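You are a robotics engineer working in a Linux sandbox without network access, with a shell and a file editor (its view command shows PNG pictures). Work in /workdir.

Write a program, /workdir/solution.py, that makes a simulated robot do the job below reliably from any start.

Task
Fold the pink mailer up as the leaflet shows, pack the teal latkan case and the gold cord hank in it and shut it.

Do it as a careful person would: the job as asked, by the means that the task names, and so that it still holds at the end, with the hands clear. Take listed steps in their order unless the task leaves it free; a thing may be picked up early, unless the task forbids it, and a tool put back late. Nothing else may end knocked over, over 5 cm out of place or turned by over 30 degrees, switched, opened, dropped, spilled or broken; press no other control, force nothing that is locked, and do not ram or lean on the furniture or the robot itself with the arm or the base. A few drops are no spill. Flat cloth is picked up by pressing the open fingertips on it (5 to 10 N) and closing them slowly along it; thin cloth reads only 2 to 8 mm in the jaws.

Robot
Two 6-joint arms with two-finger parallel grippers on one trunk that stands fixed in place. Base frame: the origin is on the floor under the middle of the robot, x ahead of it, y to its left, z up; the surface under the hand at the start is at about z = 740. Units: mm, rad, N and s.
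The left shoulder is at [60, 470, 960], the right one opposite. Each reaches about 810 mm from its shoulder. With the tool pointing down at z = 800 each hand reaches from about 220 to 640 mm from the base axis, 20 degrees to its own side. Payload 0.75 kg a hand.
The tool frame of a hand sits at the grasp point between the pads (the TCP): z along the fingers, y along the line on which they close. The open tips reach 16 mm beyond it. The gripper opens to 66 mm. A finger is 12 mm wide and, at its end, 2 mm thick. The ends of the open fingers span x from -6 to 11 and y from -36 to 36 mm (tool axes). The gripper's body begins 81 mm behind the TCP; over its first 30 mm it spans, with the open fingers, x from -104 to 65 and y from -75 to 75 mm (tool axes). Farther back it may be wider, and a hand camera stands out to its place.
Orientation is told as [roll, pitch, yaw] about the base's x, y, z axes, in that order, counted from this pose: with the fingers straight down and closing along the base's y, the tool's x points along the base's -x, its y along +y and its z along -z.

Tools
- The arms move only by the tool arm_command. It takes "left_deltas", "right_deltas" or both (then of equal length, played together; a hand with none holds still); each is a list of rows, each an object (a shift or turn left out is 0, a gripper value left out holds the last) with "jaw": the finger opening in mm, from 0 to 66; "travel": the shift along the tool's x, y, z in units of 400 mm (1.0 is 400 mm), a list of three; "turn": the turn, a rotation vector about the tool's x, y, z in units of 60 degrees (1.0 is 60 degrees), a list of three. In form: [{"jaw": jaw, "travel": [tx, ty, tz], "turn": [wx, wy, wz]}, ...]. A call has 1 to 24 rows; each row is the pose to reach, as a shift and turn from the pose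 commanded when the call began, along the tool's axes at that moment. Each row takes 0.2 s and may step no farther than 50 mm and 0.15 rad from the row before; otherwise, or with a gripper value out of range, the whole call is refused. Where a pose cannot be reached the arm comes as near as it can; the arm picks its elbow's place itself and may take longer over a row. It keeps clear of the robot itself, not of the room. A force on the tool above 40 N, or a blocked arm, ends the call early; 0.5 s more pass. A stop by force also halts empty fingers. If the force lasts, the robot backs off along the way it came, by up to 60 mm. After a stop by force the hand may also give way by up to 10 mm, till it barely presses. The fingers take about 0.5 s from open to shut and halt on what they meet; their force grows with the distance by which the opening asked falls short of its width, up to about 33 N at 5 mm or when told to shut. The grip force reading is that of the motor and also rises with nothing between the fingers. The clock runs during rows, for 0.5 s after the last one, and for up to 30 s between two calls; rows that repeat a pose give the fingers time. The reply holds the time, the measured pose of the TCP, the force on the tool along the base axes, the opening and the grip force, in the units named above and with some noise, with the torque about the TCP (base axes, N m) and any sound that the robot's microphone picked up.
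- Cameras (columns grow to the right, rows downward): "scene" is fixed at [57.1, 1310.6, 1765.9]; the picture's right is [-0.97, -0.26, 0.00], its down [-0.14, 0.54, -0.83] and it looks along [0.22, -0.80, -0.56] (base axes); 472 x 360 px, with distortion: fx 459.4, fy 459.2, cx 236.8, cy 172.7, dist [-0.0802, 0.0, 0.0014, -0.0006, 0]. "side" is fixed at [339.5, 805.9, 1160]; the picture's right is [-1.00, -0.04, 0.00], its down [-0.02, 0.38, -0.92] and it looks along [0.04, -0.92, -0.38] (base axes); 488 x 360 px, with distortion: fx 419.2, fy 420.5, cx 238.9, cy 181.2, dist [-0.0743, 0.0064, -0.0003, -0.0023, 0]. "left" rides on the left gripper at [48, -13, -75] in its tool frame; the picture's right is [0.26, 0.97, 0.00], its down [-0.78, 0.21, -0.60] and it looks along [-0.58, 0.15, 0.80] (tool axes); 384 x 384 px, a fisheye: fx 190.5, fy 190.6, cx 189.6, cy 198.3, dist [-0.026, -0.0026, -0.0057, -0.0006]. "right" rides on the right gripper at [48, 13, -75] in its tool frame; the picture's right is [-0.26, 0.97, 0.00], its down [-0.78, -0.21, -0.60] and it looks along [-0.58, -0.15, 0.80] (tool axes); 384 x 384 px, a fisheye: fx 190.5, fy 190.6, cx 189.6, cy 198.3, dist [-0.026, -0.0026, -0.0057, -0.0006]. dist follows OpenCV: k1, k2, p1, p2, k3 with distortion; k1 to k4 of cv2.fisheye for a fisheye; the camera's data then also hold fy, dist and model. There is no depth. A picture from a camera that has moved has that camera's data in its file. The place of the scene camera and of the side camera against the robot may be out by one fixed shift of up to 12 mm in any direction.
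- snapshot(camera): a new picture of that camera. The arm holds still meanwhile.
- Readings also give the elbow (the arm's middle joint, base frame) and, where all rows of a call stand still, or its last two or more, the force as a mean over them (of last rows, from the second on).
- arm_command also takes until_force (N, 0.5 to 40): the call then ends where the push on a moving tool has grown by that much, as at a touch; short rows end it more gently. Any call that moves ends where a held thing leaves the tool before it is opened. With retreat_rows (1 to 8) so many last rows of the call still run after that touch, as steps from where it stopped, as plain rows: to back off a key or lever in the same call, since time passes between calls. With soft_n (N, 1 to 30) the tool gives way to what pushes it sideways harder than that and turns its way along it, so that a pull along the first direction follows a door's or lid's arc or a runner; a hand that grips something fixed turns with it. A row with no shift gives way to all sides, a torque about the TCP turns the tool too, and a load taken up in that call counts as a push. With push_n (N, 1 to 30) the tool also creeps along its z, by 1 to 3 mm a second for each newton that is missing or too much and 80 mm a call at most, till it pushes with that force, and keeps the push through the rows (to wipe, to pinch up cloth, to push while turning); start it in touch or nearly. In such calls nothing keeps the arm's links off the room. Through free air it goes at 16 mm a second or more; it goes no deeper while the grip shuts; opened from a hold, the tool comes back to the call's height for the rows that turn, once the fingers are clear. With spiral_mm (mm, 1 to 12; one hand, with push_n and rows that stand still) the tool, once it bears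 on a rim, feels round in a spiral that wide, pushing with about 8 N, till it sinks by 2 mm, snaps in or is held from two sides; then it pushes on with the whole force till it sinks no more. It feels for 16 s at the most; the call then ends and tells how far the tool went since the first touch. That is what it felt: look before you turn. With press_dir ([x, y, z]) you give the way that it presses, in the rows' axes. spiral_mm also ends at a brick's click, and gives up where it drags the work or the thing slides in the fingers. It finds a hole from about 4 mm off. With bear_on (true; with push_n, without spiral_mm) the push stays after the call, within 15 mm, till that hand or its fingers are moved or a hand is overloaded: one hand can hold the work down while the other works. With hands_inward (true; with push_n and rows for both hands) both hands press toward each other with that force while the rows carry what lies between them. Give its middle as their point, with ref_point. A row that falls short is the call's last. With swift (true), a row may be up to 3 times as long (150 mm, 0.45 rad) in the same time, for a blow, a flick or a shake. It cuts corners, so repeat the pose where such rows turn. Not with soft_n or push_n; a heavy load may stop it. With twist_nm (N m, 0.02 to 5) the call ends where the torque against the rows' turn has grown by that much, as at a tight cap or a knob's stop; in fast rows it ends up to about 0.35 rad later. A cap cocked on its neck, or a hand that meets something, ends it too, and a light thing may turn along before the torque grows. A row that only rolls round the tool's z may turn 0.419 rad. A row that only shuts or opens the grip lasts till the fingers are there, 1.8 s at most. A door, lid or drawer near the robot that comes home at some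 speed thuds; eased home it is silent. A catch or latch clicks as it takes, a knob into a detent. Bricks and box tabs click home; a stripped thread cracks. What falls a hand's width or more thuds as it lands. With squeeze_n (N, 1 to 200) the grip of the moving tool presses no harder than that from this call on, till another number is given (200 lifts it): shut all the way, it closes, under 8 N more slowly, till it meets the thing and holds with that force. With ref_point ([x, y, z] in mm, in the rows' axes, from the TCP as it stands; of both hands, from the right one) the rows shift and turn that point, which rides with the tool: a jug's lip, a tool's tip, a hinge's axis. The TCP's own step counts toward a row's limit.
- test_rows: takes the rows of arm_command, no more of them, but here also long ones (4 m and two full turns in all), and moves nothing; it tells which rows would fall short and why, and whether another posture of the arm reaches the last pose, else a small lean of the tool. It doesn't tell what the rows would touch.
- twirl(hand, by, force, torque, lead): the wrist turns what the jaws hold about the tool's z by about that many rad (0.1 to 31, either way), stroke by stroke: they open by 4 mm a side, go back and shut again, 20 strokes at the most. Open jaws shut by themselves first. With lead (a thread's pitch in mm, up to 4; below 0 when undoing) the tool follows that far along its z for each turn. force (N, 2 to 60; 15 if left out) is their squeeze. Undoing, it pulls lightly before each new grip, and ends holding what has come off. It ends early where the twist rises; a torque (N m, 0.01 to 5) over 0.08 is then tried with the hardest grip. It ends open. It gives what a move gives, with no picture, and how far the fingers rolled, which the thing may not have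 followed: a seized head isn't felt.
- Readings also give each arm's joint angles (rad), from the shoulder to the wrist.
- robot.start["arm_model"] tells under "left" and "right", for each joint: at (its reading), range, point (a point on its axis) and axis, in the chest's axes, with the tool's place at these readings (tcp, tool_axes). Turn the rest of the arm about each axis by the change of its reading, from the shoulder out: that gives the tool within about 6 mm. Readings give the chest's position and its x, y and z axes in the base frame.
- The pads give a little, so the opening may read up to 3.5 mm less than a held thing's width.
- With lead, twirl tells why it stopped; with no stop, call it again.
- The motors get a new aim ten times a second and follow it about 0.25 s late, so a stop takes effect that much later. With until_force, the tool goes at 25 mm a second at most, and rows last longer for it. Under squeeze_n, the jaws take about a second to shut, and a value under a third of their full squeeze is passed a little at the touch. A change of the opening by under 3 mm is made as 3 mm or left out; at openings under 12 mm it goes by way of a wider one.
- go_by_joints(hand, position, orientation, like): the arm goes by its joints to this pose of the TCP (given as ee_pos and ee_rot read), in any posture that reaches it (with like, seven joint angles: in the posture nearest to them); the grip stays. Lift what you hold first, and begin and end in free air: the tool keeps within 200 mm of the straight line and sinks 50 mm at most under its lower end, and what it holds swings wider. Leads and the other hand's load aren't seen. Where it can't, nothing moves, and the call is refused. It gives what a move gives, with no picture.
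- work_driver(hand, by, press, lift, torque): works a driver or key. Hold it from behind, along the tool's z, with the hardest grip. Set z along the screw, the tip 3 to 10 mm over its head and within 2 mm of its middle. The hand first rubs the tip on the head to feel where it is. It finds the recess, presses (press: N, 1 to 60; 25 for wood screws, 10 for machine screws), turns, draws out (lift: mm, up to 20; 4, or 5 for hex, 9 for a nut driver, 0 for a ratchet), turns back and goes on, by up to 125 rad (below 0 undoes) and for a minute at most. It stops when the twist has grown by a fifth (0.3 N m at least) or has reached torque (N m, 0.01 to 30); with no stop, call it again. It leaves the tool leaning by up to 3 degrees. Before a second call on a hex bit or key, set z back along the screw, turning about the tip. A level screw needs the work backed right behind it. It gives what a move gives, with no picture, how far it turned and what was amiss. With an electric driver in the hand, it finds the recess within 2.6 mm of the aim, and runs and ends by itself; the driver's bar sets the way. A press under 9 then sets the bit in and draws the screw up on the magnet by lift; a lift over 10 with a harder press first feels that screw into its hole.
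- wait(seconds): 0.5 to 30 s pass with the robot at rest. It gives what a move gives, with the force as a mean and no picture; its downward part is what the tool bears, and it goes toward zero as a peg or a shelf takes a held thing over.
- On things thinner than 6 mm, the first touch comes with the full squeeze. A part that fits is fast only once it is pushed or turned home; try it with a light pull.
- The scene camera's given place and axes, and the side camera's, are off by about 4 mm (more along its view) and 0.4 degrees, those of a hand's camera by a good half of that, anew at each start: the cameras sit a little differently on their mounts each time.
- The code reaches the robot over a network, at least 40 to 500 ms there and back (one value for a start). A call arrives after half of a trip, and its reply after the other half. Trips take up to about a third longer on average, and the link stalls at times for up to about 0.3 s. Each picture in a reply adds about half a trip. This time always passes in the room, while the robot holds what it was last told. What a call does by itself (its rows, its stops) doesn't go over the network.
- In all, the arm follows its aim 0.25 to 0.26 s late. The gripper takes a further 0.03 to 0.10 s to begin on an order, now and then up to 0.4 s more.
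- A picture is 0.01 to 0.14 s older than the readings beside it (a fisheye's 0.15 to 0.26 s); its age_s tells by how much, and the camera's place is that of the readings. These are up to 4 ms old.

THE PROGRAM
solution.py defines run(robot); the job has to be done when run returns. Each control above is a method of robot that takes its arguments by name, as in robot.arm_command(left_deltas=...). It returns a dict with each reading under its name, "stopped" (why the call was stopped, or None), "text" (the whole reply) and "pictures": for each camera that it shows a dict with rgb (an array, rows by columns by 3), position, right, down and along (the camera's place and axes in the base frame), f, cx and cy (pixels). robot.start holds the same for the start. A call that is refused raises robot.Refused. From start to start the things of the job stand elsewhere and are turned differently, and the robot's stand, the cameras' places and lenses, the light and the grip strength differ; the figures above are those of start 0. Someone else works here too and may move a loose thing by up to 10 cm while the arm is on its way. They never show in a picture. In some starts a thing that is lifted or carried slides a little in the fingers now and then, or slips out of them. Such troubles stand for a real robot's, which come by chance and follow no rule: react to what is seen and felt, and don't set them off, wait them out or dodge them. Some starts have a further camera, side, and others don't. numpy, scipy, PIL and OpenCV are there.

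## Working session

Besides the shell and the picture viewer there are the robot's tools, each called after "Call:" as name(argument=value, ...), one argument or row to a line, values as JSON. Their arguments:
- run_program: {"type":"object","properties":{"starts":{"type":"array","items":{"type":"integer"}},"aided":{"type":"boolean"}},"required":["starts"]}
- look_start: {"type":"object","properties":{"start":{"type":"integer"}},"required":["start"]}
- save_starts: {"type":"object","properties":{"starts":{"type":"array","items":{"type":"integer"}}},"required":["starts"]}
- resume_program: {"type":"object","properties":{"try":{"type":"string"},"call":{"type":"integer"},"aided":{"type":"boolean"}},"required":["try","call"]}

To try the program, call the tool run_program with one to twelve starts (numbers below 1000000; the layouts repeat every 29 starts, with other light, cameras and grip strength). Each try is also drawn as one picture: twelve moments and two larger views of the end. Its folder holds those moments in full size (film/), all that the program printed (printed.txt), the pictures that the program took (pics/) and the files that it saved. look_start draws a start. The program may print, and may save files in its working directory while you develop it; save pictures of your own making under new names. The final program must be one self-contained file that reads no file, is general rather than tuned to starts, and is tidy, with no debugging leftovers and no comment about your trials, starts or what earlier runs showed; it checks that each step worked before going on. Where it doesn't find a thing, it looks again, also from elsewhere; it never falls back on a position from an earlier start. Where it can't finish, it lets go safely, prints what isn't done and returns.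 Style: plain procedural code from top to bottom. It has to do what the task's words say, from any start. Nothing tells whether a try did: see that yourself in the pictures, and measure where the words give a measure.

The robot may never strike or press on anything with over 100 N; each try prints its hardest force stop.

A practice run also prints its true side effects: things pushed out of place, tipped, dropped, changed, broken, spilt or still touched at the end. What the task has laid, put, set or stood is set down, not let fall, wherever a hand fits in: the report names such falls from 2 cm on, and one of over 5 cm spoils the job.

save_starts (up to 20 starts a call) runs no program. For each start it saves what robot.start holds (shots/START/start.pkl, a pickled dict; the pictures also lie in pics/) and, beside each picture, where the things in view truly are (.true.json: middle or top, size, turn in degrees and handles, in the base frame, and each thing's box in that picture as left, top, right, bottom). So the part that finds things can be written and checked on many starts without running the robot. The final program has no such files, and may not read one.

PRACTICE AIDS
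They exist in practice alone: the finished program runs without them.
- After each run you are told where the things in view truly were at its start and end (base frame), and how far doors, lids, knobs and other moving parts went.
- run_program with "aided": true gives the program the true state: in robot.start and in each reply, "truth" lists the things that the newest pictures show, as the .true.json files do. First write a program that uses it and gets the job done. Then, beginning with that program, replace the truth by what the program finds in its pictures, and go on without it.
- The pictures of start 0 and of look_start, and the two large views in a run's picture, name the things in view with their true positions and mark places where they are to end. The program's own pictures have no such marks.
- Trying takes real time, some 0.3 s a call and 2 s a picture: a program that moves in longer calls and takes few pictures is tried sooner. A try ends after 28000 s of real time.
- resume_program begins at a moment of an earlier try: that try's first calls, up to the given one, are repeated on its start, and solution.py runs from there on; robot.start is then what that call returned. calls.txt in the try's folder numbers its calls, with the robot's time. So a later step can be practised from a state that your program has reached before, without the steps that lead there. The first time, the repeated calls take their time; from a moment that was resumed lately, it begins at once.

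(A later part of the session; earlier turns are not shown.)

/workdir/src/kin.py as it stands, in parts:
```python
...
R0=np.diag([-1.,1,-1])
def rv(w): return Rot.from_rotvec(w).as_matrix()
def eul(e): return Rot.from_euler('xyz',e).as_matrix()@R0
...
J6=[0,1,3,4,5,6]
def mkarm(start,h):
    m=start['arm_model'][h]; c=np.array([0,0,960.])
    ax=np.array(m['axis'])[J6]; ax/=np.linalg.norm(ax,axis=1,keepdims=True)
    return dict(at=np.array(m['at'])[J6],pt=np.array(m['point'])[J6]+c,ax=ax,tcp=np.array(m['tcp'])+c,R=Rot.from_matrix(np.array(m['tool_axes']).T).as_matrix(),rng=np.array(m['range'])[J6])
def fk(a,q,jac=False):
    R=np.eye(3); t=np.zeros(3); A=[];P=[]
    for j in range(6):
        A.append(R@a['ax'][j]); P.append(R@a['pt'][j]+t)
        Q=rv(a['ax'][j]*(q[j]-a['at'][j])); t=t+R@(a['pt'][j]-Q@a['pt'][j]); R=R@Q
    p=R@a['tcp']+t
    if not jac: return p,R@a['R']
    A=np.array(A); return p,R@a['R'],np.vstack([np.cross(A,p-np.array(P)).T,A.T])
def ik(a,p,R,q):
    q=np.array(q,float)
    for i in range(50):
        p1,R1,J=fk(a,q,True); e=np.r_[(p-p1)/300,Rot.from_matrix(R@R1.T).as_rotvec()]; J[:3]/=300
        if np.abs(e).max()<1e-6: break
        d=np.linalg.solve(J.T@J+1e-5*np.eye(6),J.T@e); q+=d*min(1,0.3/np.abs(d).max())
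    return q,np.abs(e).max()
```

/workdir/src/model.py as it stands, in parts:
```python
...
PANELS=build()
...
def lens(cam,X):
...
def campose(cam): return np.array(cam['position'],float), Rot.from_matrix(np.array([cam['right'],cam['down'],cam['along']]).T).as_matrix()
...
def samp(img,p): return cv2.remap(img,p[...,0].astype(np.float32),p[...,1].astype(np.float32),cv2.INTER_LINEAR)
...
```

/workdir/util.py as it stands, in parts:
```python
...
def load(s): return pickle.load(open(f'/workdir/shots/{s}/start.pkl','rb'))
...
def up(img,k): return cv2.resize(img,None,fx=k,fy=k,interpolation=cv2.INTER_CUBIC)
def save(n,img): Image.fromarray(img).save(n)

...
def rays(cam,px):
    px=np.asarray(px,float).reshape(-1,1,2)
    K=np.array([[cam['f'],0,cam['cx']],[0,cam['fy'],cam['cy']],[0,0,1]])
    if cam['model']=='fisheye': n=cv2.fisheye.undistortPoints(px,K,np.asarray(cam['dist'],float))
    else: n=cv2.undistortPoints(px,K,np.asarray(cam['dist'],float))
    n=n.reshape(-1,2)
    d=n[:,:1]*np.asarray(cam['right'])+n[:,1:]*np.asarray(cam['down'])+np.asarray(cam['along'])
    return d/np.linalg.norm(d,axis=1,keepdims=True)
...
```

View /workdir/v/m.png

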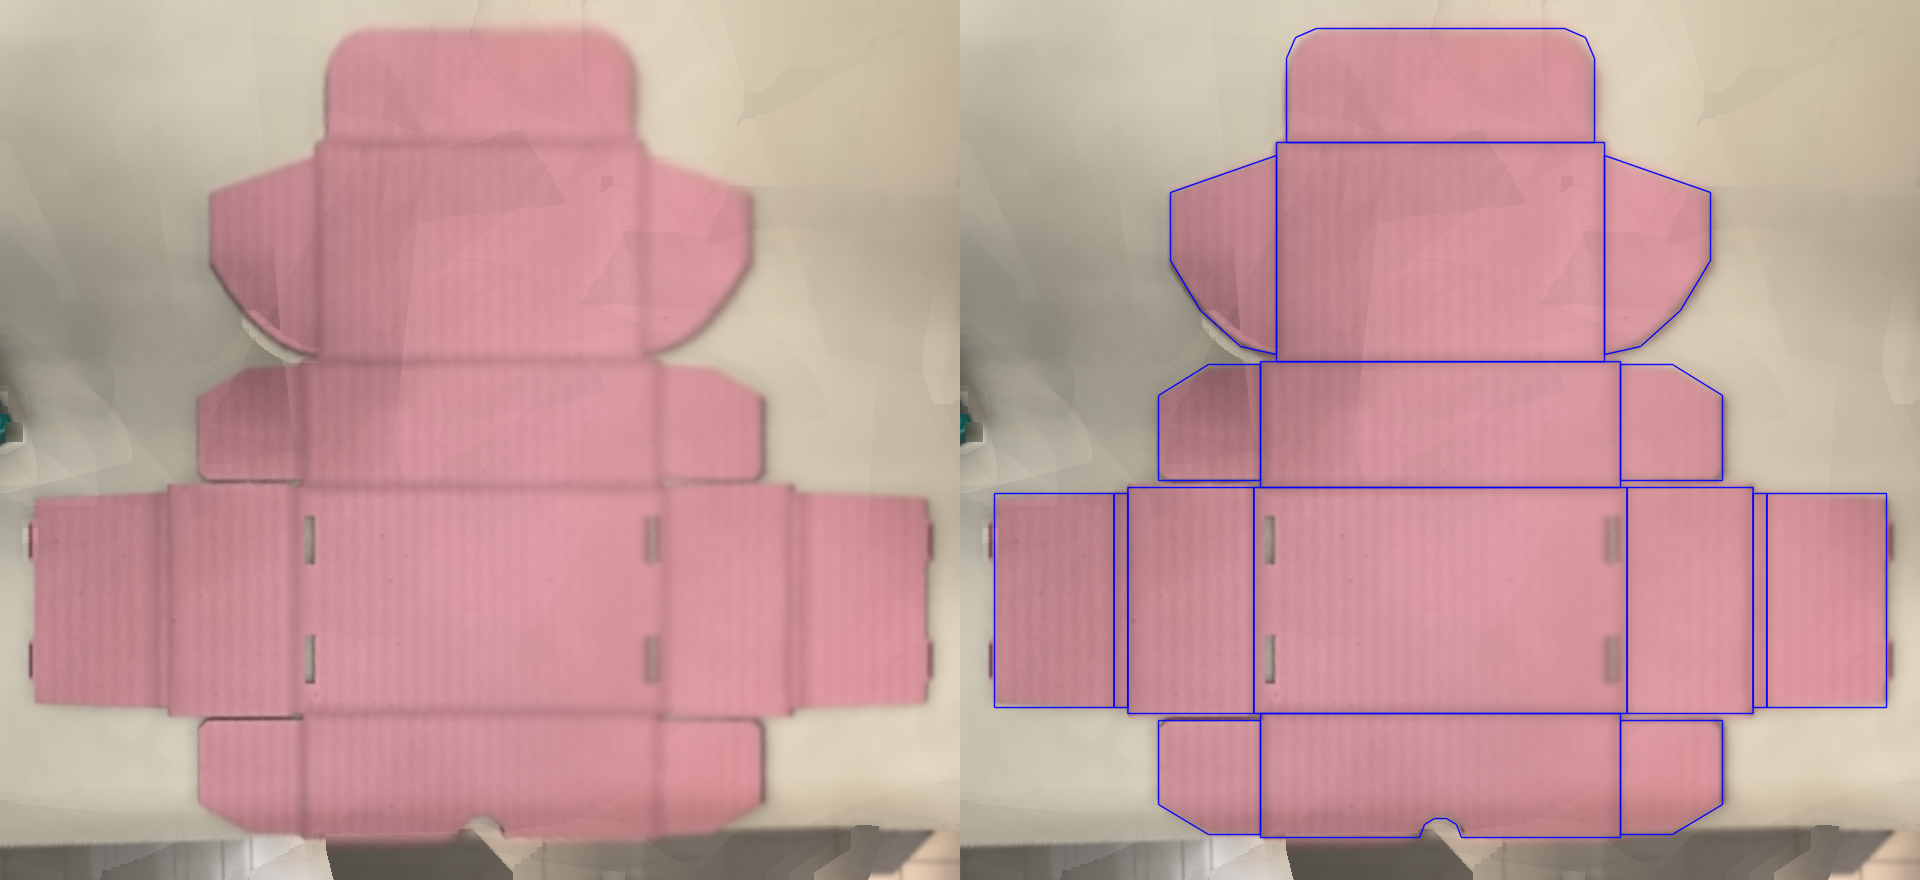

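```bash
cd /workdir; cat > an4.py <<'E'
import sys,pickle; sys.path.insert(0,'src')
from kin import *
from scipy.optimize import least_squares
np.set_printoptions(precision=2,suppress=True,linewidth=200)
A,log=pickle.load(open('runs/004_start18/log.pkl','rb'))
for h in ('left','right'):
    a=A[h]; E=[];TAU=[];G=[]
    for cmd,r in log:
        q=np.array(r[h+'_joint angles'])[J6]; p,R,J=fk(a,q,True); J[:3]/=1000
        qc,e=ik(a,*cmd[h],q); E.append(q-qc); TAU.append(J.T@np.r_[r[h+'_force'],r[h+'_moment']])
        w=p-R[:,2]*150; G.append([(J[:3].T@[0,0,-1.])[j]+ (np.cross(J[3:,j],-R[:,2]*.15)@[0,0,-1.]) for j in range(6)])
    E=np.array(E)*1000;TAU=np.array(TAU);G=np.array(G)
    for j in range(6):
        X=np.c_[TAU[:,j],G[:,j],np.ones(len(E))]
        c=np.linalg.lstsq(X,E[:,j],rcond=None)[0]; print(h,j,'mrad/Nm,grav,const',c,'res',(X@c-E[:,j]).std().round(2),'tau range',np.percentile(TAU[:,j],[5,95]),'G',G[:,j].mean().round(2),G[:,j].std().round(2))
A,D=pickle.load(open('cal18.pkl','rb'))
for h in D:
    a=A[h]; L=[d for d in D[h] if d[6]>120]
    def res(x):
        o=[]
        for q,c0,R0_,c1,R1,e,n,cmd in L:
            p,R=fk(a,q); p2,R2=fk(a,q+x[:6]); c=p2+R2@(R.T@(c0-p)+x[6:9]); Rc=R2@rv(x[9:12])@R.T@R0_
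            c=c+x[12:15]; t=c1+R1[:,2]*(c1[2]-741)/-R1[2,2]
            o+=[c+Rc@R1.T@(t-c1)-t,Rot.from_matrix(Rc@R1.T).as_rotvec()*100]
        return np.concatenate(o+[x[:6]/.03,x[6:9]/2,x[9:12]/.004,x[12:15]/.7])
    s=least_squares(res,np.zeros(15)); print(h,np.degrees(s.x[:6]),s.x[6:9],np.degrees(s.x[9:12]),s.x[12:]); print(s.fun[:-15].reshape(-1,6).std(0))
E
python3 an4.py
```

```text
left 0 mrad/Nm,grav,const [5.85 0.   0.53] res 3.79 tau range [-0.4  0.4] G 0.0 0.0
left 1 mrad/Nm,grav,const [  3.97 -57.27  40.75] res 12.53 tau range [-0.66  0.84] G 0.38 0.05
left 2 mrad/Nm,grav,const [  7.03 -11.35   6.15] res 4.36 tau range [-1.44  1.63] G 0.24 0.02
left 3 mrad/Nm,grav,const [ -8.74 802.61   6.25] res 8.0 tau range [-0.21  0.17] G -0.01 0.01
left 4 mrad/Nm,grav,const [-5.31 64.47  0.59] res 5.59 tau range [-0.72  0.85] G 0.0 0.01
left 5 mrad/Nm,grav,const [   -101.69 -250250.46      -2.1 ] res 8.98 tau range [-0.04  0.03] G -0.0 0.0
right 0 mrad/Nm,grav,const [ 1.43  0.   -0.28] res 3.16 tau range [-0.51  0.34] G 0.0 0.0
right 1 mrad/Nm,grav,const [  6.96 -58.42  38.57] res 12.19 tau range [-0.56  0.76] G 0.36 0.05
right 2 mrad/Nm,grav,const [ 7.67 50.4  -6.51] res 3.69 tau range [-1.45  1.38] G 0.23 0.02
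right 3 mrad/Nm,grav,const [ -5.12 507.08   3.75] res 6.72 tau range [-0.17  0.18] G -0.01 0.01
right 4 mrad/Nm,grav,const [ -5.36 118.78  -0.56] res 5.25 tau range [-0.89  0.76] G 0.0 0.01
right 5 mrad/Nm,grav,const [  -90.87 22191.79     0.12] res 7.48 tau range [-0.03  0.03] G -0.0 0.0
left [ 0.01  0.46 -0.86 -0.66  2.2  -0.24] [ 2.63 -0.61 -3.72] [-0.29  0.04  0.  ] [ 0.55 -0.47  0.02]
[0.46 0.54 0.83 0.13 0.25 0.11]
right [ 1.11 -0.75  0.38 -2.22 -0.78  1.2 ] [ 0.67  0.24 -3.25] [0.14 0.01 0.02] [-0.11 -0.03  0.23]
[0.38 0.56 0.37 0.15 0.19 0.11]
```

```bash
cd /workdir
cat > an5.py <<'E'
import sys,pickle; sys.path.insert(0,'src')
from kin import *
from model import *
from util import *
np.set_printoptions(precision=2,suppress=True,linewidth=200)
ims=[]
for h in ('left','right'):
    M=[];acc=[]
    for s in range(29):
        d=load(s); cam=d['pictures'][h]; c,Rc=campose(cam); a=mkarm(d,h); p,R=fk(a,a['at'])
        M.append(np.r_[R.T@(c-p),np.degrees(Rot.from_matrix(R.T@Rc).as_rotvec()),cam['f'],cam['cx'],cam['cy'],cam['dist'],cam['rgb'].shape[:2]])
        X,Y=np.meshgrid(np.linspace(-1.1,1.1,440),np.linspace(-1.1,1.1,440)); th=np.hypot(X,Y)+1e-9
        acc.append(samp(cam['rgb'],lens(cam,np.stack([X/th*np.sin(th),Y/th*np.sin(th),np.cos(th)],-1))))
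    M=np.array(M); print(M.mean(0),'\n',M.std(0))
    ims.append(up((np.mean([(a.max(2)<55) for a in acc],0)*255).astype(np.uint8),2))
save('v/m.png',np.hstack(ims))
E
python3 an5.py
```

```text
[ 47.44 -13.39 -75.42 -31.14 -23.97  72.44 190.5  189.6  198.3   -0.03  -0.    -0.01  -0.   384.   384.  ] 
 [0.18 0.14 0.15 0.06 0.05 0.04 0.   0.   0.   0.   0.   0.   0.   0.   0.  ]
[ 48.34  13.52 -73.85 -25.66 -33.36 100.79 190.5  189.6  198.3   -0.03  -0.    -0.01  -0.   384.   384.  ] 
 [0.19 0.16 0.17 0.07 0.05 0.05 0.   0.   0.   0.   0.   0.   0.   0.   0.  ]
```

View /workdir/v/m.png

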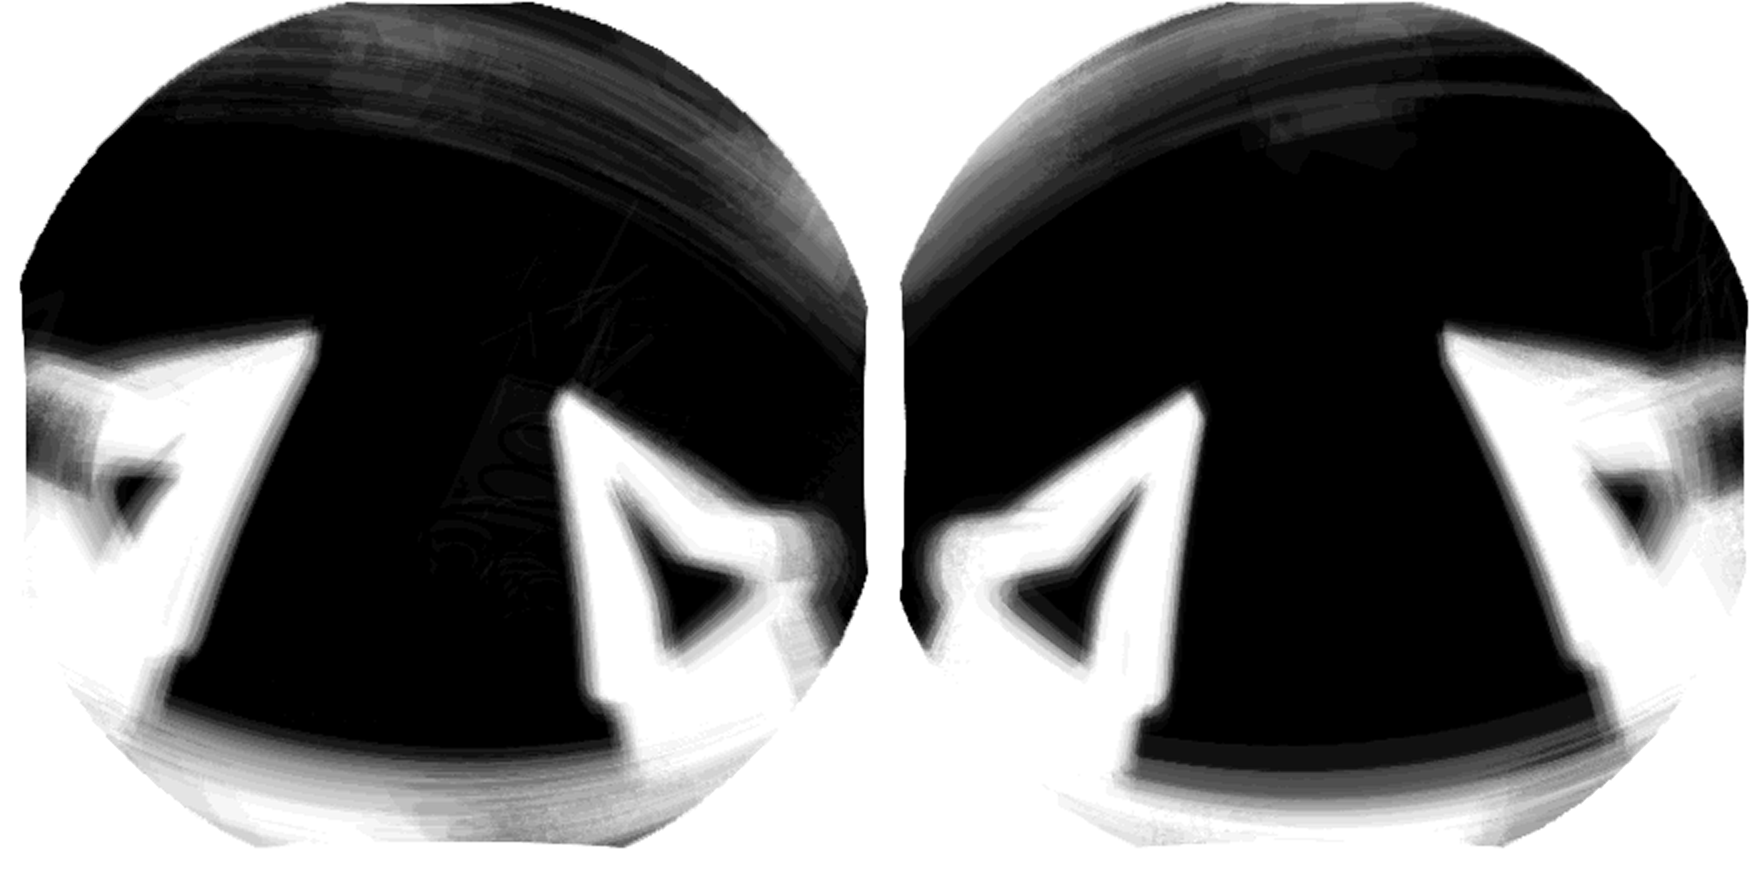

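```bash
cd /workdir; cat > src/motion.py <<'E'
import numpy as np
from kin import *
HANDS=('left','right'); SIDE={'left':1,'right':-1}
SAG=np.array([0,18,5.5,0,.5,0])/1000; DRAG=np.array([4.5,16,11.5,7,7,6])/1000
W={}
def log3(R): return Rot.from_matrix(R).as_rotvec()
def joints(h): return np.array(W['read'][h+'_joint angles'])[J6]
def begin(robot):
    W.update(robot=robot,read=robot.start)
    for h in HANDS:
        a=mkarm(robot.start,h); W[h]=a
        a.update(off=np.zeros(6),q=a['at'].copy(),way=np.zeros(6),cmd=fk(a,a['at']),jaw=66.,bias=np.zeros(6))
def where(h): return fk(W[h],joints(h)+W[h]['off'])
def aim(h): return fk(W[h],W[h]['q']+W[h]['off'])
def home(h,p,R):
    a=W[h]; q,e=ik(a,np.array(p,float),R,a['q']); 
    r=W['robot'].go_by_joints(hand=h,position=[float(x) for x in p],orientation=[float(x) for x in Rot.from_matrix(R@R0.T).as_euler('xyz')]); W['read']=r
    a.update(q=q,cmd=(np.array(p,float),R),way=np.zeros(6))
def rows_for(h,path):
    a=W[h]; out=[]
    for p,R,jaw in path:
        q,e=ik(a,p,R,a['q']+a['off']); q=q-a['off']
        if e>1e-3 or (q<a['rng'][:,0]+.02).any() or (q>a['rng'][:,1]-.02).any() or q[2]<.3: raise RuntimeError(f'{h} cannot reach {p.round()} {q.round(2)} {e}')
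        a['way']=np.clip(a['way']+(q-a['q'])/.002,-1,1); a['q']=q
        if jaw is not None: a['jaw']=jaw
        out.append((*fk(a,q-SAG-a['bias']+DRAG*a['way']),a['jaw']))
    return out
def play(paths,**kw):
    n=max(len(p) for p in paths.values())
    C={h:rows_for(h,list(p)+[p[-1]]*(n-len(p))) for h,p in paths.items()}
    # split steps that are too long
    last={h:W[h]['cmd'] for h in C}; D={h:[] for h in C}
    for i in range(n):
        k=int(max(max(np.linalg.norm(C[h][i][0]-last[h][0])/48,np.linalg.norm(log3(last[h][1].T@C[h][i][1]))/.145) for h in C))+1
        for h in C:
            p,R,j=C[h][i]; p0,Ra=last[h][:2]
            D[h]+=[(p0+(p-p0)*(m+1)/k,Ra@rv(log3(Ra.T@R)*(m+1)/k),j) for m in range(k)]; last[h]=(p,R)
    n=len(next(iter(D.values()))); size=-(-n//-(-n//24))
    for i in range(0,n,size):
        arg={}
        for h in D:
            p0,Ra=W[h]['cmd']
            arg[h+'_deltas']=[dict(jaw=float(j),travel=(Ra.T@(p-p0)/400).tolist(),turn=(log3(Ra.T@R)/(np.pi/3)).tolist()) for p,R,j in D[h][i:i+size]]
            W[h]['cmd']=D[h][i:i+size][-1][:2]
        r=W['robot'].arm_command(**arg,**kw); W['read']=r
        if r['stopped']: print('STOPPED',r['stopped']); break
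    return r
def route(h,pts,step=25,turn=.1):
    """pts: list of (p,R[,jaw[,step]])"""
    p0,Ra=aim(h); out=[]
    for w in pts:
        p,R=np.array(w[0],float),w[1]; jaw=w[2] if len(w)>2 else None; st=w[3] if len(w)>3 else step
        r=log3(Ra.T@R); k=int(max(np.linalg.norm(p-p0)/st,np.linalg.norm(r)/turn))+1
        out+=[(p0+(p-p0)*(i+1)/k,Ra@rv(r*(i+1)/k),jaw) for i in range(k)]; p0,Ra=p,R
    return out
def go(h,*pts,step=25,**kw): return play({h:route(h,pts,step)},**kw)
def both(L,Rr,step=25,**kw): return play({'left':route('left',L,step),'right':route('right',Rr,step)},**kw)
def snap(c):
    r=W['robot'].snapshot(camera=c); W['truth']=r.get('truth'); return r['pictures'][c]
def deg(*e): return eul(np.radians(e))
E
cat > solution.py <<'E'
import sys,pickle; sys.path.insert(0,'/workdir/src')
from motion import *
np.set_printoptions(precision=1,suppress=True,linewidth=200)
def run(robot):
    begin(robot); log=[]
    for h in HANDS: home(h,[350,SIDE[h]*200,900],R0)
    def rep(t):
        for h in HANDS: print(t,h,(joints(h)-W[h]['q'])*1000,where(h)[0]-aim(h)[0],W['read'][h+'_force'])
    def pic(h,t):
        log.append((h,t,snap(h),{k:joints(k) for k in HANDS},{k:W['read'][k+'_grip_width'] for k in HANDS}))
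    for j in (66,44,22,0):
        both(*[[([400,s*120,860],deg(0,0,0),j)]*4 for s in (1,-1)]); rep('jaw')
        for h in HANDS: pic(h,'jaw')
    for x,y,z,e in ((380,150,850,(-25,10,0)),(330,180,830,(-35,-15,20)),(420,100,900,(-10,10,-30)),(360,130,830,(-30,20,-60))):
        both(*[[([x,s*y,z],deg(s*e[0],e[1],s*e[2]),66)] for s in (1,-1)]); rep('cal')
        for h in HANDS: pic(h,'cal')
    for e in ((0,0,0),(0,0,45),(0,0,90),(0,0,-90)):
        both([([400,60,850],deg(*e),66)],[([370,-130,860],deg(60,0,0),66)]); rep('view'); pic('right','view')
    both([([400,200,900],deg(0,0,0),66)],[([400,-200,900],deg(0,0,0),66)])
    both([([480,260,790],deg(0,0,0),0)],[([520,-200,790],deg(0,0,0),0)])
    for z in (770,765,760,756,752,748,744,740,735,740,745,750,755,760,770):
        both([([480,260,z],deg(0,0,0),0)],[([520,-200,z],deg(0,0,0),0)],step=5); rep(z)
        if z==752: 
            for h in HANDS: log.append((h,'touch',None,{k:joints(k) for k in HANDS},None))
    pickle.dump(({h:W[h] for h in HANDS},log),open('log.pkl','wb'))
E
```

```text
(no output)
```

Call:
run_program(
  starts=[18],
)

```text
start 18: the program ran to its end; ended at 72 s after 52 calls; force stops 1, the hardest at 49 N; side effects: none; picture: runs/005_start18/film.png
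truly, at the start (base frame, mm): pink mailer middle [314.0, 49.0, 741.0], turned -91.0 degrees; teal latkan case middle [396.0, 345.0, 749.0], turned 25.0 degrees; pink mailer inside top [318.0, 49.0, 743.0], turned -91.0 degrees; gold cord hank middle [410.0, -287.0, 748.0], turned -156.0 degrees; pink mailer left back ear middle [404.0, 162.0, 741.0], turned to 0.0 degrees (shut 90.0, open 0.0); pink mailer left outer wall middle [317.0, 174.0, 741.0], turned to -0.0 degrees (shut 90.0, open 0.0); pink mailer left wall top middle [318.0, 209.0, 741.0], turned to 0.0 degrees (shut 90.0, open 0.0); pink mailer left inner wall middle [319.0, 243.0, 741.0], turned to 0.0 degrees (shut 90.0, open 0.0); pink mailer left lid wing middle [492.0, 150.0, 741.0], turned to 0.0 degrees (shut 90.0, open 0.0); pink mailer back wall middle [402.0, 47.0, 741.0], turned to -0.0 degrees (shut 90.0, open 0.0); pink mailer left front ear middle [231.0, 166.0, 741.0], turned to -0.0 degrees (shut 90.0, open 0.0); pink mailer lid middle [489.0, 45.0, 741.0], turned to -0.0 degrees (shut 90.0, open 0.0); pink mailer right outer wall middle [311.0, -76.0, 741.0], turned to -0.0 degrees (shut 90.0, open 0.0); pink mailer right wall top middle [310.0, -111.0, 741.0], turned to 0.0 degrees (shut 90.0, open 0.0); pink mailer right front ear middle [225.0, -64.0, 741.0], turned to -0.0 degrees (shut 90.0, open 0.0); pink mailer right inner wall middle [309.0, -145.0, 741.0], turned to 0.0 degrees (shut 90.0, open 0.0)
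truly, at the end (base frame, mm): pink mailer middle [314.0, 51.0, 742.0], turned -90.0 degrees; teal latkan case middle [396.0, 345.0, 749.0], turned 25.0 degrees; pink mailer inside top [318.0, 51.0, 743.0], turned -90.0 degrees; gold cord hank middle [410.0, -287.0, 748.0], turned -156.0 degrees; pink mailer lid middle [488.0, 50.0, 741.0], turned to 0.0 degrees (shut 90.0, open 0.0); pink mailer left lid wing middle [489.0, 156.0, 742.0], turned to 0.1 degrees (shut 90.0, open 0.0); pink mailer right lid wing middle [488.0, -55.0, 742.0], turned to 0.0 degrees (shut 90.0, open 0.0); pink mailer tuck flap middle [571.0, 50.0, 742.0], turned to 0.0 degrees (shut 90.0, open 0.0); pink mailer back wall middle [402.0, 51.0, 742.0], turned to -0.0 degrees (shut 90.0, open 0.0); pink mailer right back ear middle [400.0, -64.0, 742.0], turned to 0.0 degrees (shut 90.0, open 0.0); pink mailer left back ear middle [400.0, 166.0, 742.0], turned to 0.1 degrees (shut 90.0, open 0.0); pink mailer right wall top middle [313.0, -109.0, 742.0], turned to -0.0 degrees (shut 90.0, open 0.0); pink mailer right inner wall middle [313.0, -143.0, 742.0], turned to 0.0 degrees (shut 90.0, open 0.0); pink mailer right outer wall middle [313.0, -74.0, 742.0], turned to 0.0 degrees (shut 90.0, open 0.0); pink mailer left outer wall middle [314.0, 176.0, 742.0], turned to 0.0 degrees (shut 90.0, open 0.0); pink mailer left wall top middle [314.0, 211.0, 742.0], turned to 0.0 degrees (shut 90.0, open 0.0)
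truly, parts that move: pink mailer left back ear turns from 90 (shut) to 0 (open) degrees: 0 at the start, 0 to 0.1 on the way, 0.1 at the end; pink mailer left outer wall turns from 90 (shut) to 0 (open) degrees: -0 at the start, -0 to 0.1 on the way, 0 at the end; pink mailer left wall top turns from 90 (shut) to 0 (open) degrees: 0 at the start, 0 to 0 on the way, 0 at the end; pink mailer left inner wall turns from 90 (shut) to 0 (open) degrees: 0 at the start, 0 to 0 on the way, 0 at the end; pink mailer left lid wing turns from 90 (shut) to 0 (open) degrees: 0 at the start, 0 to 0.1 on the way, 0.1 at the end; pink mailer back wall turns from 90 (shut) to 0 (open) degrees: -0 at the start, -0 to -0 on the way, -0 at the end; pink mailer left front ear turns from 90 (shut) to 0 (open) degrees: -0 at the start, -0 to 0.1 on the way, 0.1 at the end; pink mailer lid turns from 90 (shut) to 0 (open) degrees: -0 at the start, -0 to -0 on the way, 0 at the end
5] [-2.3, -1.8, 1.6]
760 left [ 236.4   73.5  -27.5   78.4 -633.2 -759.4] [  24.8 -169.6    5.1] [-4.2, 3.6, 5.8]
760 right [   40.3  -142.7   731.3  2652.7  -336.8 -2229.7] [-23.2  85.5  38.3] [-2.9, -1.6, 1.4]
756 left [ 236.4   71.9  -38.4   79.4 -624.8 -759.4] [  26.8 -171.4    8.7] [-4.6, 4.2, 8.5]
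756 right [   43.3  -144.3   717.4  2652.7  -336.4 -2227.7] [-21.1  88.2  42.1] [-3.2, -1.9, 2.1]
752 left [ 236.4   72.3  -55.2   74.4 -616.4 -753.4] [  30.3 -174.1   13.1] [-6.1, 4.6, 8.3]
752 right [   47.3  -140.9   699.7  2654.7  -336.  -2224.7] [-18.7  91.6  44.4] [-3.9, -2.3, 1.9]
748 left [ 236.4   73.5  -70.7   71.4 -608.1 -750.4] [  33.4 -176.4   16.5] [-5.9, 6.4, 11.4]
748 right [   48.3  -141.7   688.2  2655.7  -333.8 -2224.7] [-16.6  93.1  47.4] [-2.8, -2.9, 2.7]
744 left [ 236.4   73.7  -85.1   81.4 -597.9 -764.4] [  35.6 -179.    20.1] [-5.9, 6.6, 12.4]
744 right [   48.3  -144.5   672.   2650.7  -337.7 -2218.7] [-13.1  95.2  51.8] [-3.1, -2.3, 2.2]
740 left [ 236.4   73.8 -100.2  109.4 -589.8 -794.4] [  37.8 -182.7   24.2] [-4.8, 6.9, 13.7]
740 right [   52.3  -143.5   661.9  2675.7  -328.7 -2229.7] [-10.   96.7  55.3] [-2.9, -2.2, 1.8]
735 left [ 236.4   71.5 -115.   118.4 -579.8 -797.4] [  40.6 -185.6   29.3] [-5.2, 7.0, 15.2]
735 right [   52.3  -150.6   647.4  2671.7  -324.1 -2225.7] [-6.4 99.3 62.9] [-4.4, -1.7, 2.4]
740 left [ 236.4   61.8  -77.2  149.4 -598.8 -829.4] [  33.5 -181.2   24.8] [6.5, -5.2, 5.8]
740 right [   43.3  -147.5   712.9  2687.7  -293.7 -2252.7] [-19.   85.7  48. ] [3.1, 1.8, -2.3]
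745 left [ 236.4   61.9  -56.2  163.4 -616.  -844.4] [  29.7 -178.5   19.7] [6.4, -5.9, 4.8]
745 right [   43.3  -145.6   726.8  2689.7  -299.5 -2253.7] [-22.   83.8  43.5] [3.2, 2.4, -3.8]
750 left [ 236.4   60.9  -35.9  172.4 -628.2 -855.4] [  25.7 -175.6   15. ] [5.4, -5.2, 3.8]
750 right [   38.3  -144.8   742.   2673.7  -308.4 -2252.7] [-25.3  80.6  38.2] [3.5, 2.8, -3.0]
755 left [ 238.4   64.8  -25.4  123.4 -636.7 -801.4] [  23.8 -172.8   10. ] [4.1, -4.2, 1.2]
755 right [   34.3  -144.2   760.4  2671.7  -306.5 -2253.7] [-28.3  77.2  34.3] [2.5, 1.9, -2.9]
760 left [ 238.4   63.5   -6.5  123.4 -645.2 -804.4] [  20.  -169.6    5.5] [4.3, -4.4, 0.9]
760 right [   29.3  -148.7   781.3  2669.7  -307.8 -2255.7] [-30.9  73.3  32. ] [3.2, 1.2, -3.7]
770 left [ 238.4   61.5   36.   132.4 -664.8 -813.5] [  10.9 -162.5   -5.2] [3.6, -3.8, -3.0]
770 right [   19.3  -152.3   818.9  2661.7  -310.9 -2257.8] [-36.1  66.   25.6] [3.5, 2.0, -3.2]
```

```bash
cd /workdir; head -26 runs/005_start18/printed.txt | cut -c1-250
```

```text
jaw left [ 5.2  4.6 -4.1 -0.7  3.3  6.3] [-1.6 -1.8 -1.1] [-3.1, 3.5, 0.0]
jaw right [ 3.3  3.7 -4.2 -0.5  8.4  6.2] [-1.6  0.5 -0.6] [-3.6, -3.9, 0.0]
jaw left [ 5.2  6.6 -9.1 -0.7  8.3  6.3] [-1.3 -2.1 -0.7] [-3.7, 3.7, 0.2]
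jaw right [ 3.3  4.7 -6.2 -0.5  5.4  6.2] [-0.8  1.4 -0.6] [-1.4, -2.0, -0.2]
jaw left [  5.2   6.6 -11.1   1.3  10.3   4.3] [-1.4 -2.5 -0.2] [-2.7, 1.7, 1.1]
jaw right [ 3.3  4.7 -7.2 -0.5  8.4  6.2] [-1.   1.2 -0.3] [-1.1, -2.5, 0.2]
jaw left [  5.2   8.6 -12.1   1.3   8.3   6.3] [-1.1 -2.9 -0.9] [-0.7, 0.8, 1.1]
jaw right [ 3.3  4.7 -7.2  1.5  8.4  6.2] [-1.2  1.4 -0.3] [-0.6, 0.1, 1.1]
cal left [ 1.5  9.3  0.3 -3.3 -9.1  0.6] [ 0.4  0.2 -4.5] [4.3, -3.3, -0.9]
cal right [-2.5  7.2 -0.5 -2.9 -2.3  0.3] [ 0.8 -1.4 -3.3] [4.1, 2.4, -0.9]
cal left [  -41.5     7.3   -60.5 -1276.2     9.8  1228.5] [ 5.  -3.2  2. ] [3.4, -2.2, -1.7]
cal right [ -28.6   -1.6  -31.  -762.5  -12.7  727.6] [3.8 0.6 2.5] [3.8, 2.1, -2.6]
cal left [   16.8  -526.4  1245.2   667.5 -1344.8  -104.6] [-72.6  68.1 -57.9] [-3.2, 1.7, -0.3]
cal right [   52.9  -543.4  1364.2  1749.8 -1454.7 -1107.7] [-87.3 -80.4 -68.6] [0.1, 0.1, -0.9]
STOPPED stopped in row 6 (left hand): the force on the tool passed its limit at 49 N (the readings are from after the stop); the commanded pose is now the measured one
cal left [  -29.   -341.8   992.8  1110.7 -1119.5  -609.6] [-32.8   5.2 -53.9] [0.4, 1.4, 5.6]
cal right [    4.   -373.   1093.1  1513.9 -1151.5  -967.7] [-38.   -4.2 -48.6] [2.1, 4.0, 1.1]
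view left [  -33.3  -417.1  1000.5  -374.7 -1141.5   827.7] [-36.   80.9 -26.6] [-0.1, 1.1, -2.5]
view right [  358.    184.6   439.7  1415.8   433.9 -1068.8] [-53.4 -21.  -47. ] [1.4, 1.8, 1.6]
view left [  -32.2  -420.    997.4  -410.9 -1138.9   857.4] [-34.6  80.1 -24.4] [1.4, -1.7, -2.8]
view right [  358.    186.6   442.7  1415.8   433.9 -1068.8] [-54.3 -22.  -48.3] [0.7, 1.4, 1.6]
view left [  -44.2  -421.8   997.   -216.7 -1140.2   605. ] [-34.5  81.  -24.2] [1.3, 0.4, -2.6]
view right [  358.    186.6   442.7  1415.8   435.9 -1068.8] [-54.2 -21.9 -48. ] [1.6, 0.7, 0.5]
view left [  -44.5  -424.8   990.   -201.6 -1134.3   580. ] [-33.1  79.4 -21.4] [1.3, -1.1, -1.4]
view right [  358.    188.6   444.7  1415.8   435.9 -1068.8] [-54.9 -22.7 -49.1] [-0.3, -0.2, 1.5]
770 left [ 236.4   68.5   10.    81.4 -650.8 -762.5] [  17.5 -163.8   -2.4] [-3.4, 3.1, 2.9]
```

```bash
cd /workdir
cat > an6.py <<'E'
import sys,pickle; sys.path.insert(0,'src')
from kin import *
from model import *
from util import *
A,log=pickle.load(open('runs/005_start18/log.pkl','rb'))
ims=[]
for h,t,cam,q,w in log:
    if t=='jaw' and h=='right':
        print(w); im=(255*(cam['rgb']/255.)**.5).astype(np.uint8); ims.append(im)
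save('v/m.png',np.hstack([up(ims[0][110:370,:],3),up(ims[3][110:370,70:320],3)]))
E
python3 an6.py
```

```text
{'left': 66.0, 'right': 66.0}
{'left': 44.1, 'right': 44.1}
{'left': 21.9, 'right': 21.9}
{'left': 0.0, 'right': 0.0}
```

View /workdir/v/m.png

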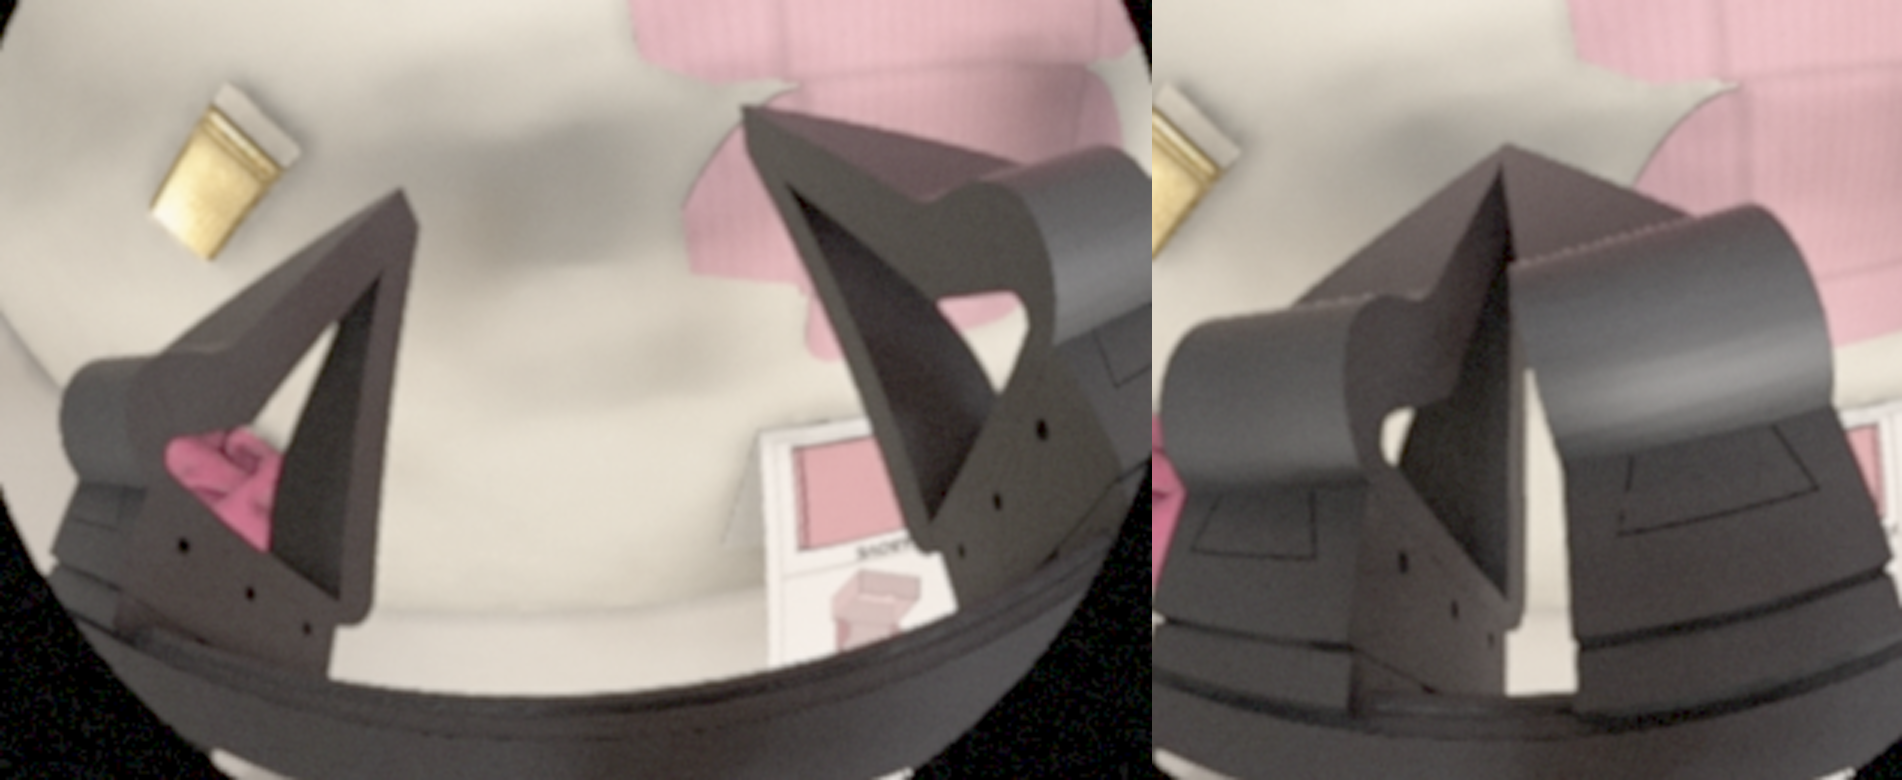

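```bash
cd /workdir; cat > an7.py <<'E'
import sys,pickle; sys.path.insert(0,'src')
from kin import *
from model import *
from util import *
from scipy.optimize import least_squares
np.set_printoptions(precision=2,suppress=True,linewidth=200)
A,log=pickle.load(open('runs/005_start18/log.pkl','rb'))
NOM={'left':(np.array([47.44,-13.39,-75.42]),rv(np.radians([-31.14,-23.97,72.44]))),'right':(np.array([48.34,13.52,-73.85]),rv(np.radians([-25.66,-33.36,100.79])))}
data=[]
for h,t,cam,q,w in log:
    if t=='jaw' and w[h]>10: data.append((h,18,cam,w[h]))
for s in range(29):
    for h in NOM: data.append((h,s,load(s)['pictures'][h],66.))
# first guess by back projecting
h,s,cam,j=[d for d in data if d[0]=='right'][0]; c,R=NOM[h]
cc=dict(cam,position=c,right=R[:,0],down=R[:,1],along=R[:,2])
def bp(px,y):
    d=rays(cc,np.array(px)/3+[-1/3,110-1/3])[0]; return c+d*(y-c[1])/d[1]
print([bp(p,y) for p,y in (((402,189),-33),((419,228),-33),((373,600),-37),((744,105),33),((746,148),33),((915,535),37),((165,355),-55),((1015,163),55),((345,600),-37),((378,280),-33.5))])
def segs(g,jaw,sg):
    A_=np.array([g[6],0,16]);B_=np.array([g[7],0,16]);C=np.array([g[0],g[1],-50]);Ao=np.array([g[2],g[3],16]);D=np.array([g[4],g[5],-30])
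    f=lambda p:(p+[0,jaw/2,0])*[1,sg,1]
    return [(f(B_),f(C),.06,.9,14),(f(A_),f(B_),.3,.7,4),(f(Ao),f(D),.1,.6,10)]
def pts(g,jaw):
    X=[];T=[];S=[]
    for sg in (1,-1):
        for k,(a,b,t0,t1,n) in enumerate(segs(g,jaw,sg)):
            for t in np.linspace(t0,t1,n): X.append(a+(b-a)*t);T.append((b-a)/np.linalg.norm(b-a));S.append(sg*(1,1,-1)[k])
    return np.array(X),np.array(T),np.array(S)
keys=sorted({d[:2] for d in data}); x=np.r_[-25,4,6,2,24,18,6,-6,np.zeros(6*len(keys))]
def proj(x,d,X):
    k=8+6*keys.index(d[:2]); c,R=NOM[d[0]]; return lens(d[2],(X-c-x[k:k+3])@rv(x[k+3:k+6]/200)@R)
for Wd in (12,8,5,3,3):
    obs=[]
    for d in data:
        X,T,S=pts(x,d[3]); p=proj(x,d,X); t=proj(x,d,X+T)-p; n=np.c_[t[:,1],-t[:,0]]*S[:,None]; n/=np.linalg.norm(n,axis=1,keepdims=True)
        im=cv2.GaussianBlur(d[2]['rgb'].max(2).astype(np.float32),(0,0),.6); s=np.arange(-Wd-1,Wd+1.01,.25); b=samp(im,p[:,None]+s[:,None]*n[:,None])
        if d is data[0] and Wd==12: print('side',(b[:,-1]-b[:,0]).round())
        g=np.abs(b[:,8:]-b[:,:-8])*(np.minimum(b[:,8:],b[:,:-8])<80); i=g.argmax(1); use=g.max(1)>35
        obs.append((n,(p*n).sum(1)-Wd+i*.25,use))
    def res(x): return np.concatenate([(((proj(x,d,pts(x,d[3])[0])*n).sum(1)-tg)*use)/.3 for d,(n,tg,use) in zip(data,obs)]+[(x[8:].reshape(-1,6)/[2,2,2,.6,.6,.6]).ravel(),[(x[6]+x[7])*10]])
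    from scipy.sparse import lil_matrix
    Sp=lil_matrix((len(res(x)),len(x))); Sp[:,:8]=1
    for i,d in enumerate(data): k=8+6*keys.index(d[:2]); Sp[i*56:(i+1)*56,k:k+6]=1
    for i in range(6*len(keys)): Sp[len(data)*56+i,8+i]=1
    s=least_squares(res,x,loss='soft_l1',jac_sparsity=Sp,max_nfev=15); x=s.x; print(Wd,x[:8],np.median(np.abs(s.fun))*.3)
M=x[8:].reshape(-1,6)
for h in NOM:
    m=M[[k[0]==h for k in keys]]; print(h,m.mean(0),m.std(0),m[18])
E
python3 an7.py
```

```text
[array([  5.05, -33.  ,  24.48]), array([ -4.38, -33.  ,  23.98]), array([-25.08, -37.  , -46.42]), array([11.1 , 33.  , 11.81]), array([ 1.78, 33.  , 14.51]), array([-13.14,  37.  , -52.16]), array([ 15.63, -55.  , -29.06]), array([ 18.03,  55.  , -30.16]), array([-18.07, -37.  , -49.36]), array([  0.33, -33.5 ,   0.71])]
side [-136. -142. -175. -193. -199. -203. -208. -205. -205. -210. -205. -188. -180. -208. -105. -111. -114. -116. -127. -130. -129. -130. -127. -121. -111.  -99.  -68.    9.  -79.  -86.  -98. -149. -160.
 -171. -166. -191. -199. -207. -207. -136. -183. -187.  -61.  -63.  -72.  -75. -154. -152. -159. -148. -150. -152. -154. -159. -159. -160.]
12 [-25.54   6.79   7.88   8.51  17.49  29.98   3.79  -1.13] 0.1735719943730203
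8 [-25.76   6.89   7.96   2.28  17.25  22.25  -1.71  -1.38] 0.15604794571680713
5 [-25.92   6.85   8.07   2.77  17.48  22.35   1.59  -1.59] 0.12217902988106744
3 [-25.69   6.76   8.     2.29  17.34  22.06   1.53  -1.53] 0.1329536501974644
3 [-25.71   6.78   7.98   2.4   17.45  21.65   1.5   -1.5 ] 0.13939421597382307
left [ 0.57  0.87 -1.12 -0.72  0.13  0.1 ] [2.2  1.41 2.48 0.36 0.57 0.92] [ 4.   -0.54 -4.63 -1.35 -0.04 -0.37]
right [-0.67 -0.59 -0.93 -0.08 -0.1  -0.21] [1.7  1.11 2.18 0.59 0.32 0.42] [ 1.62 -1.19 -5.62  0.23 -0.46  0.24]
```

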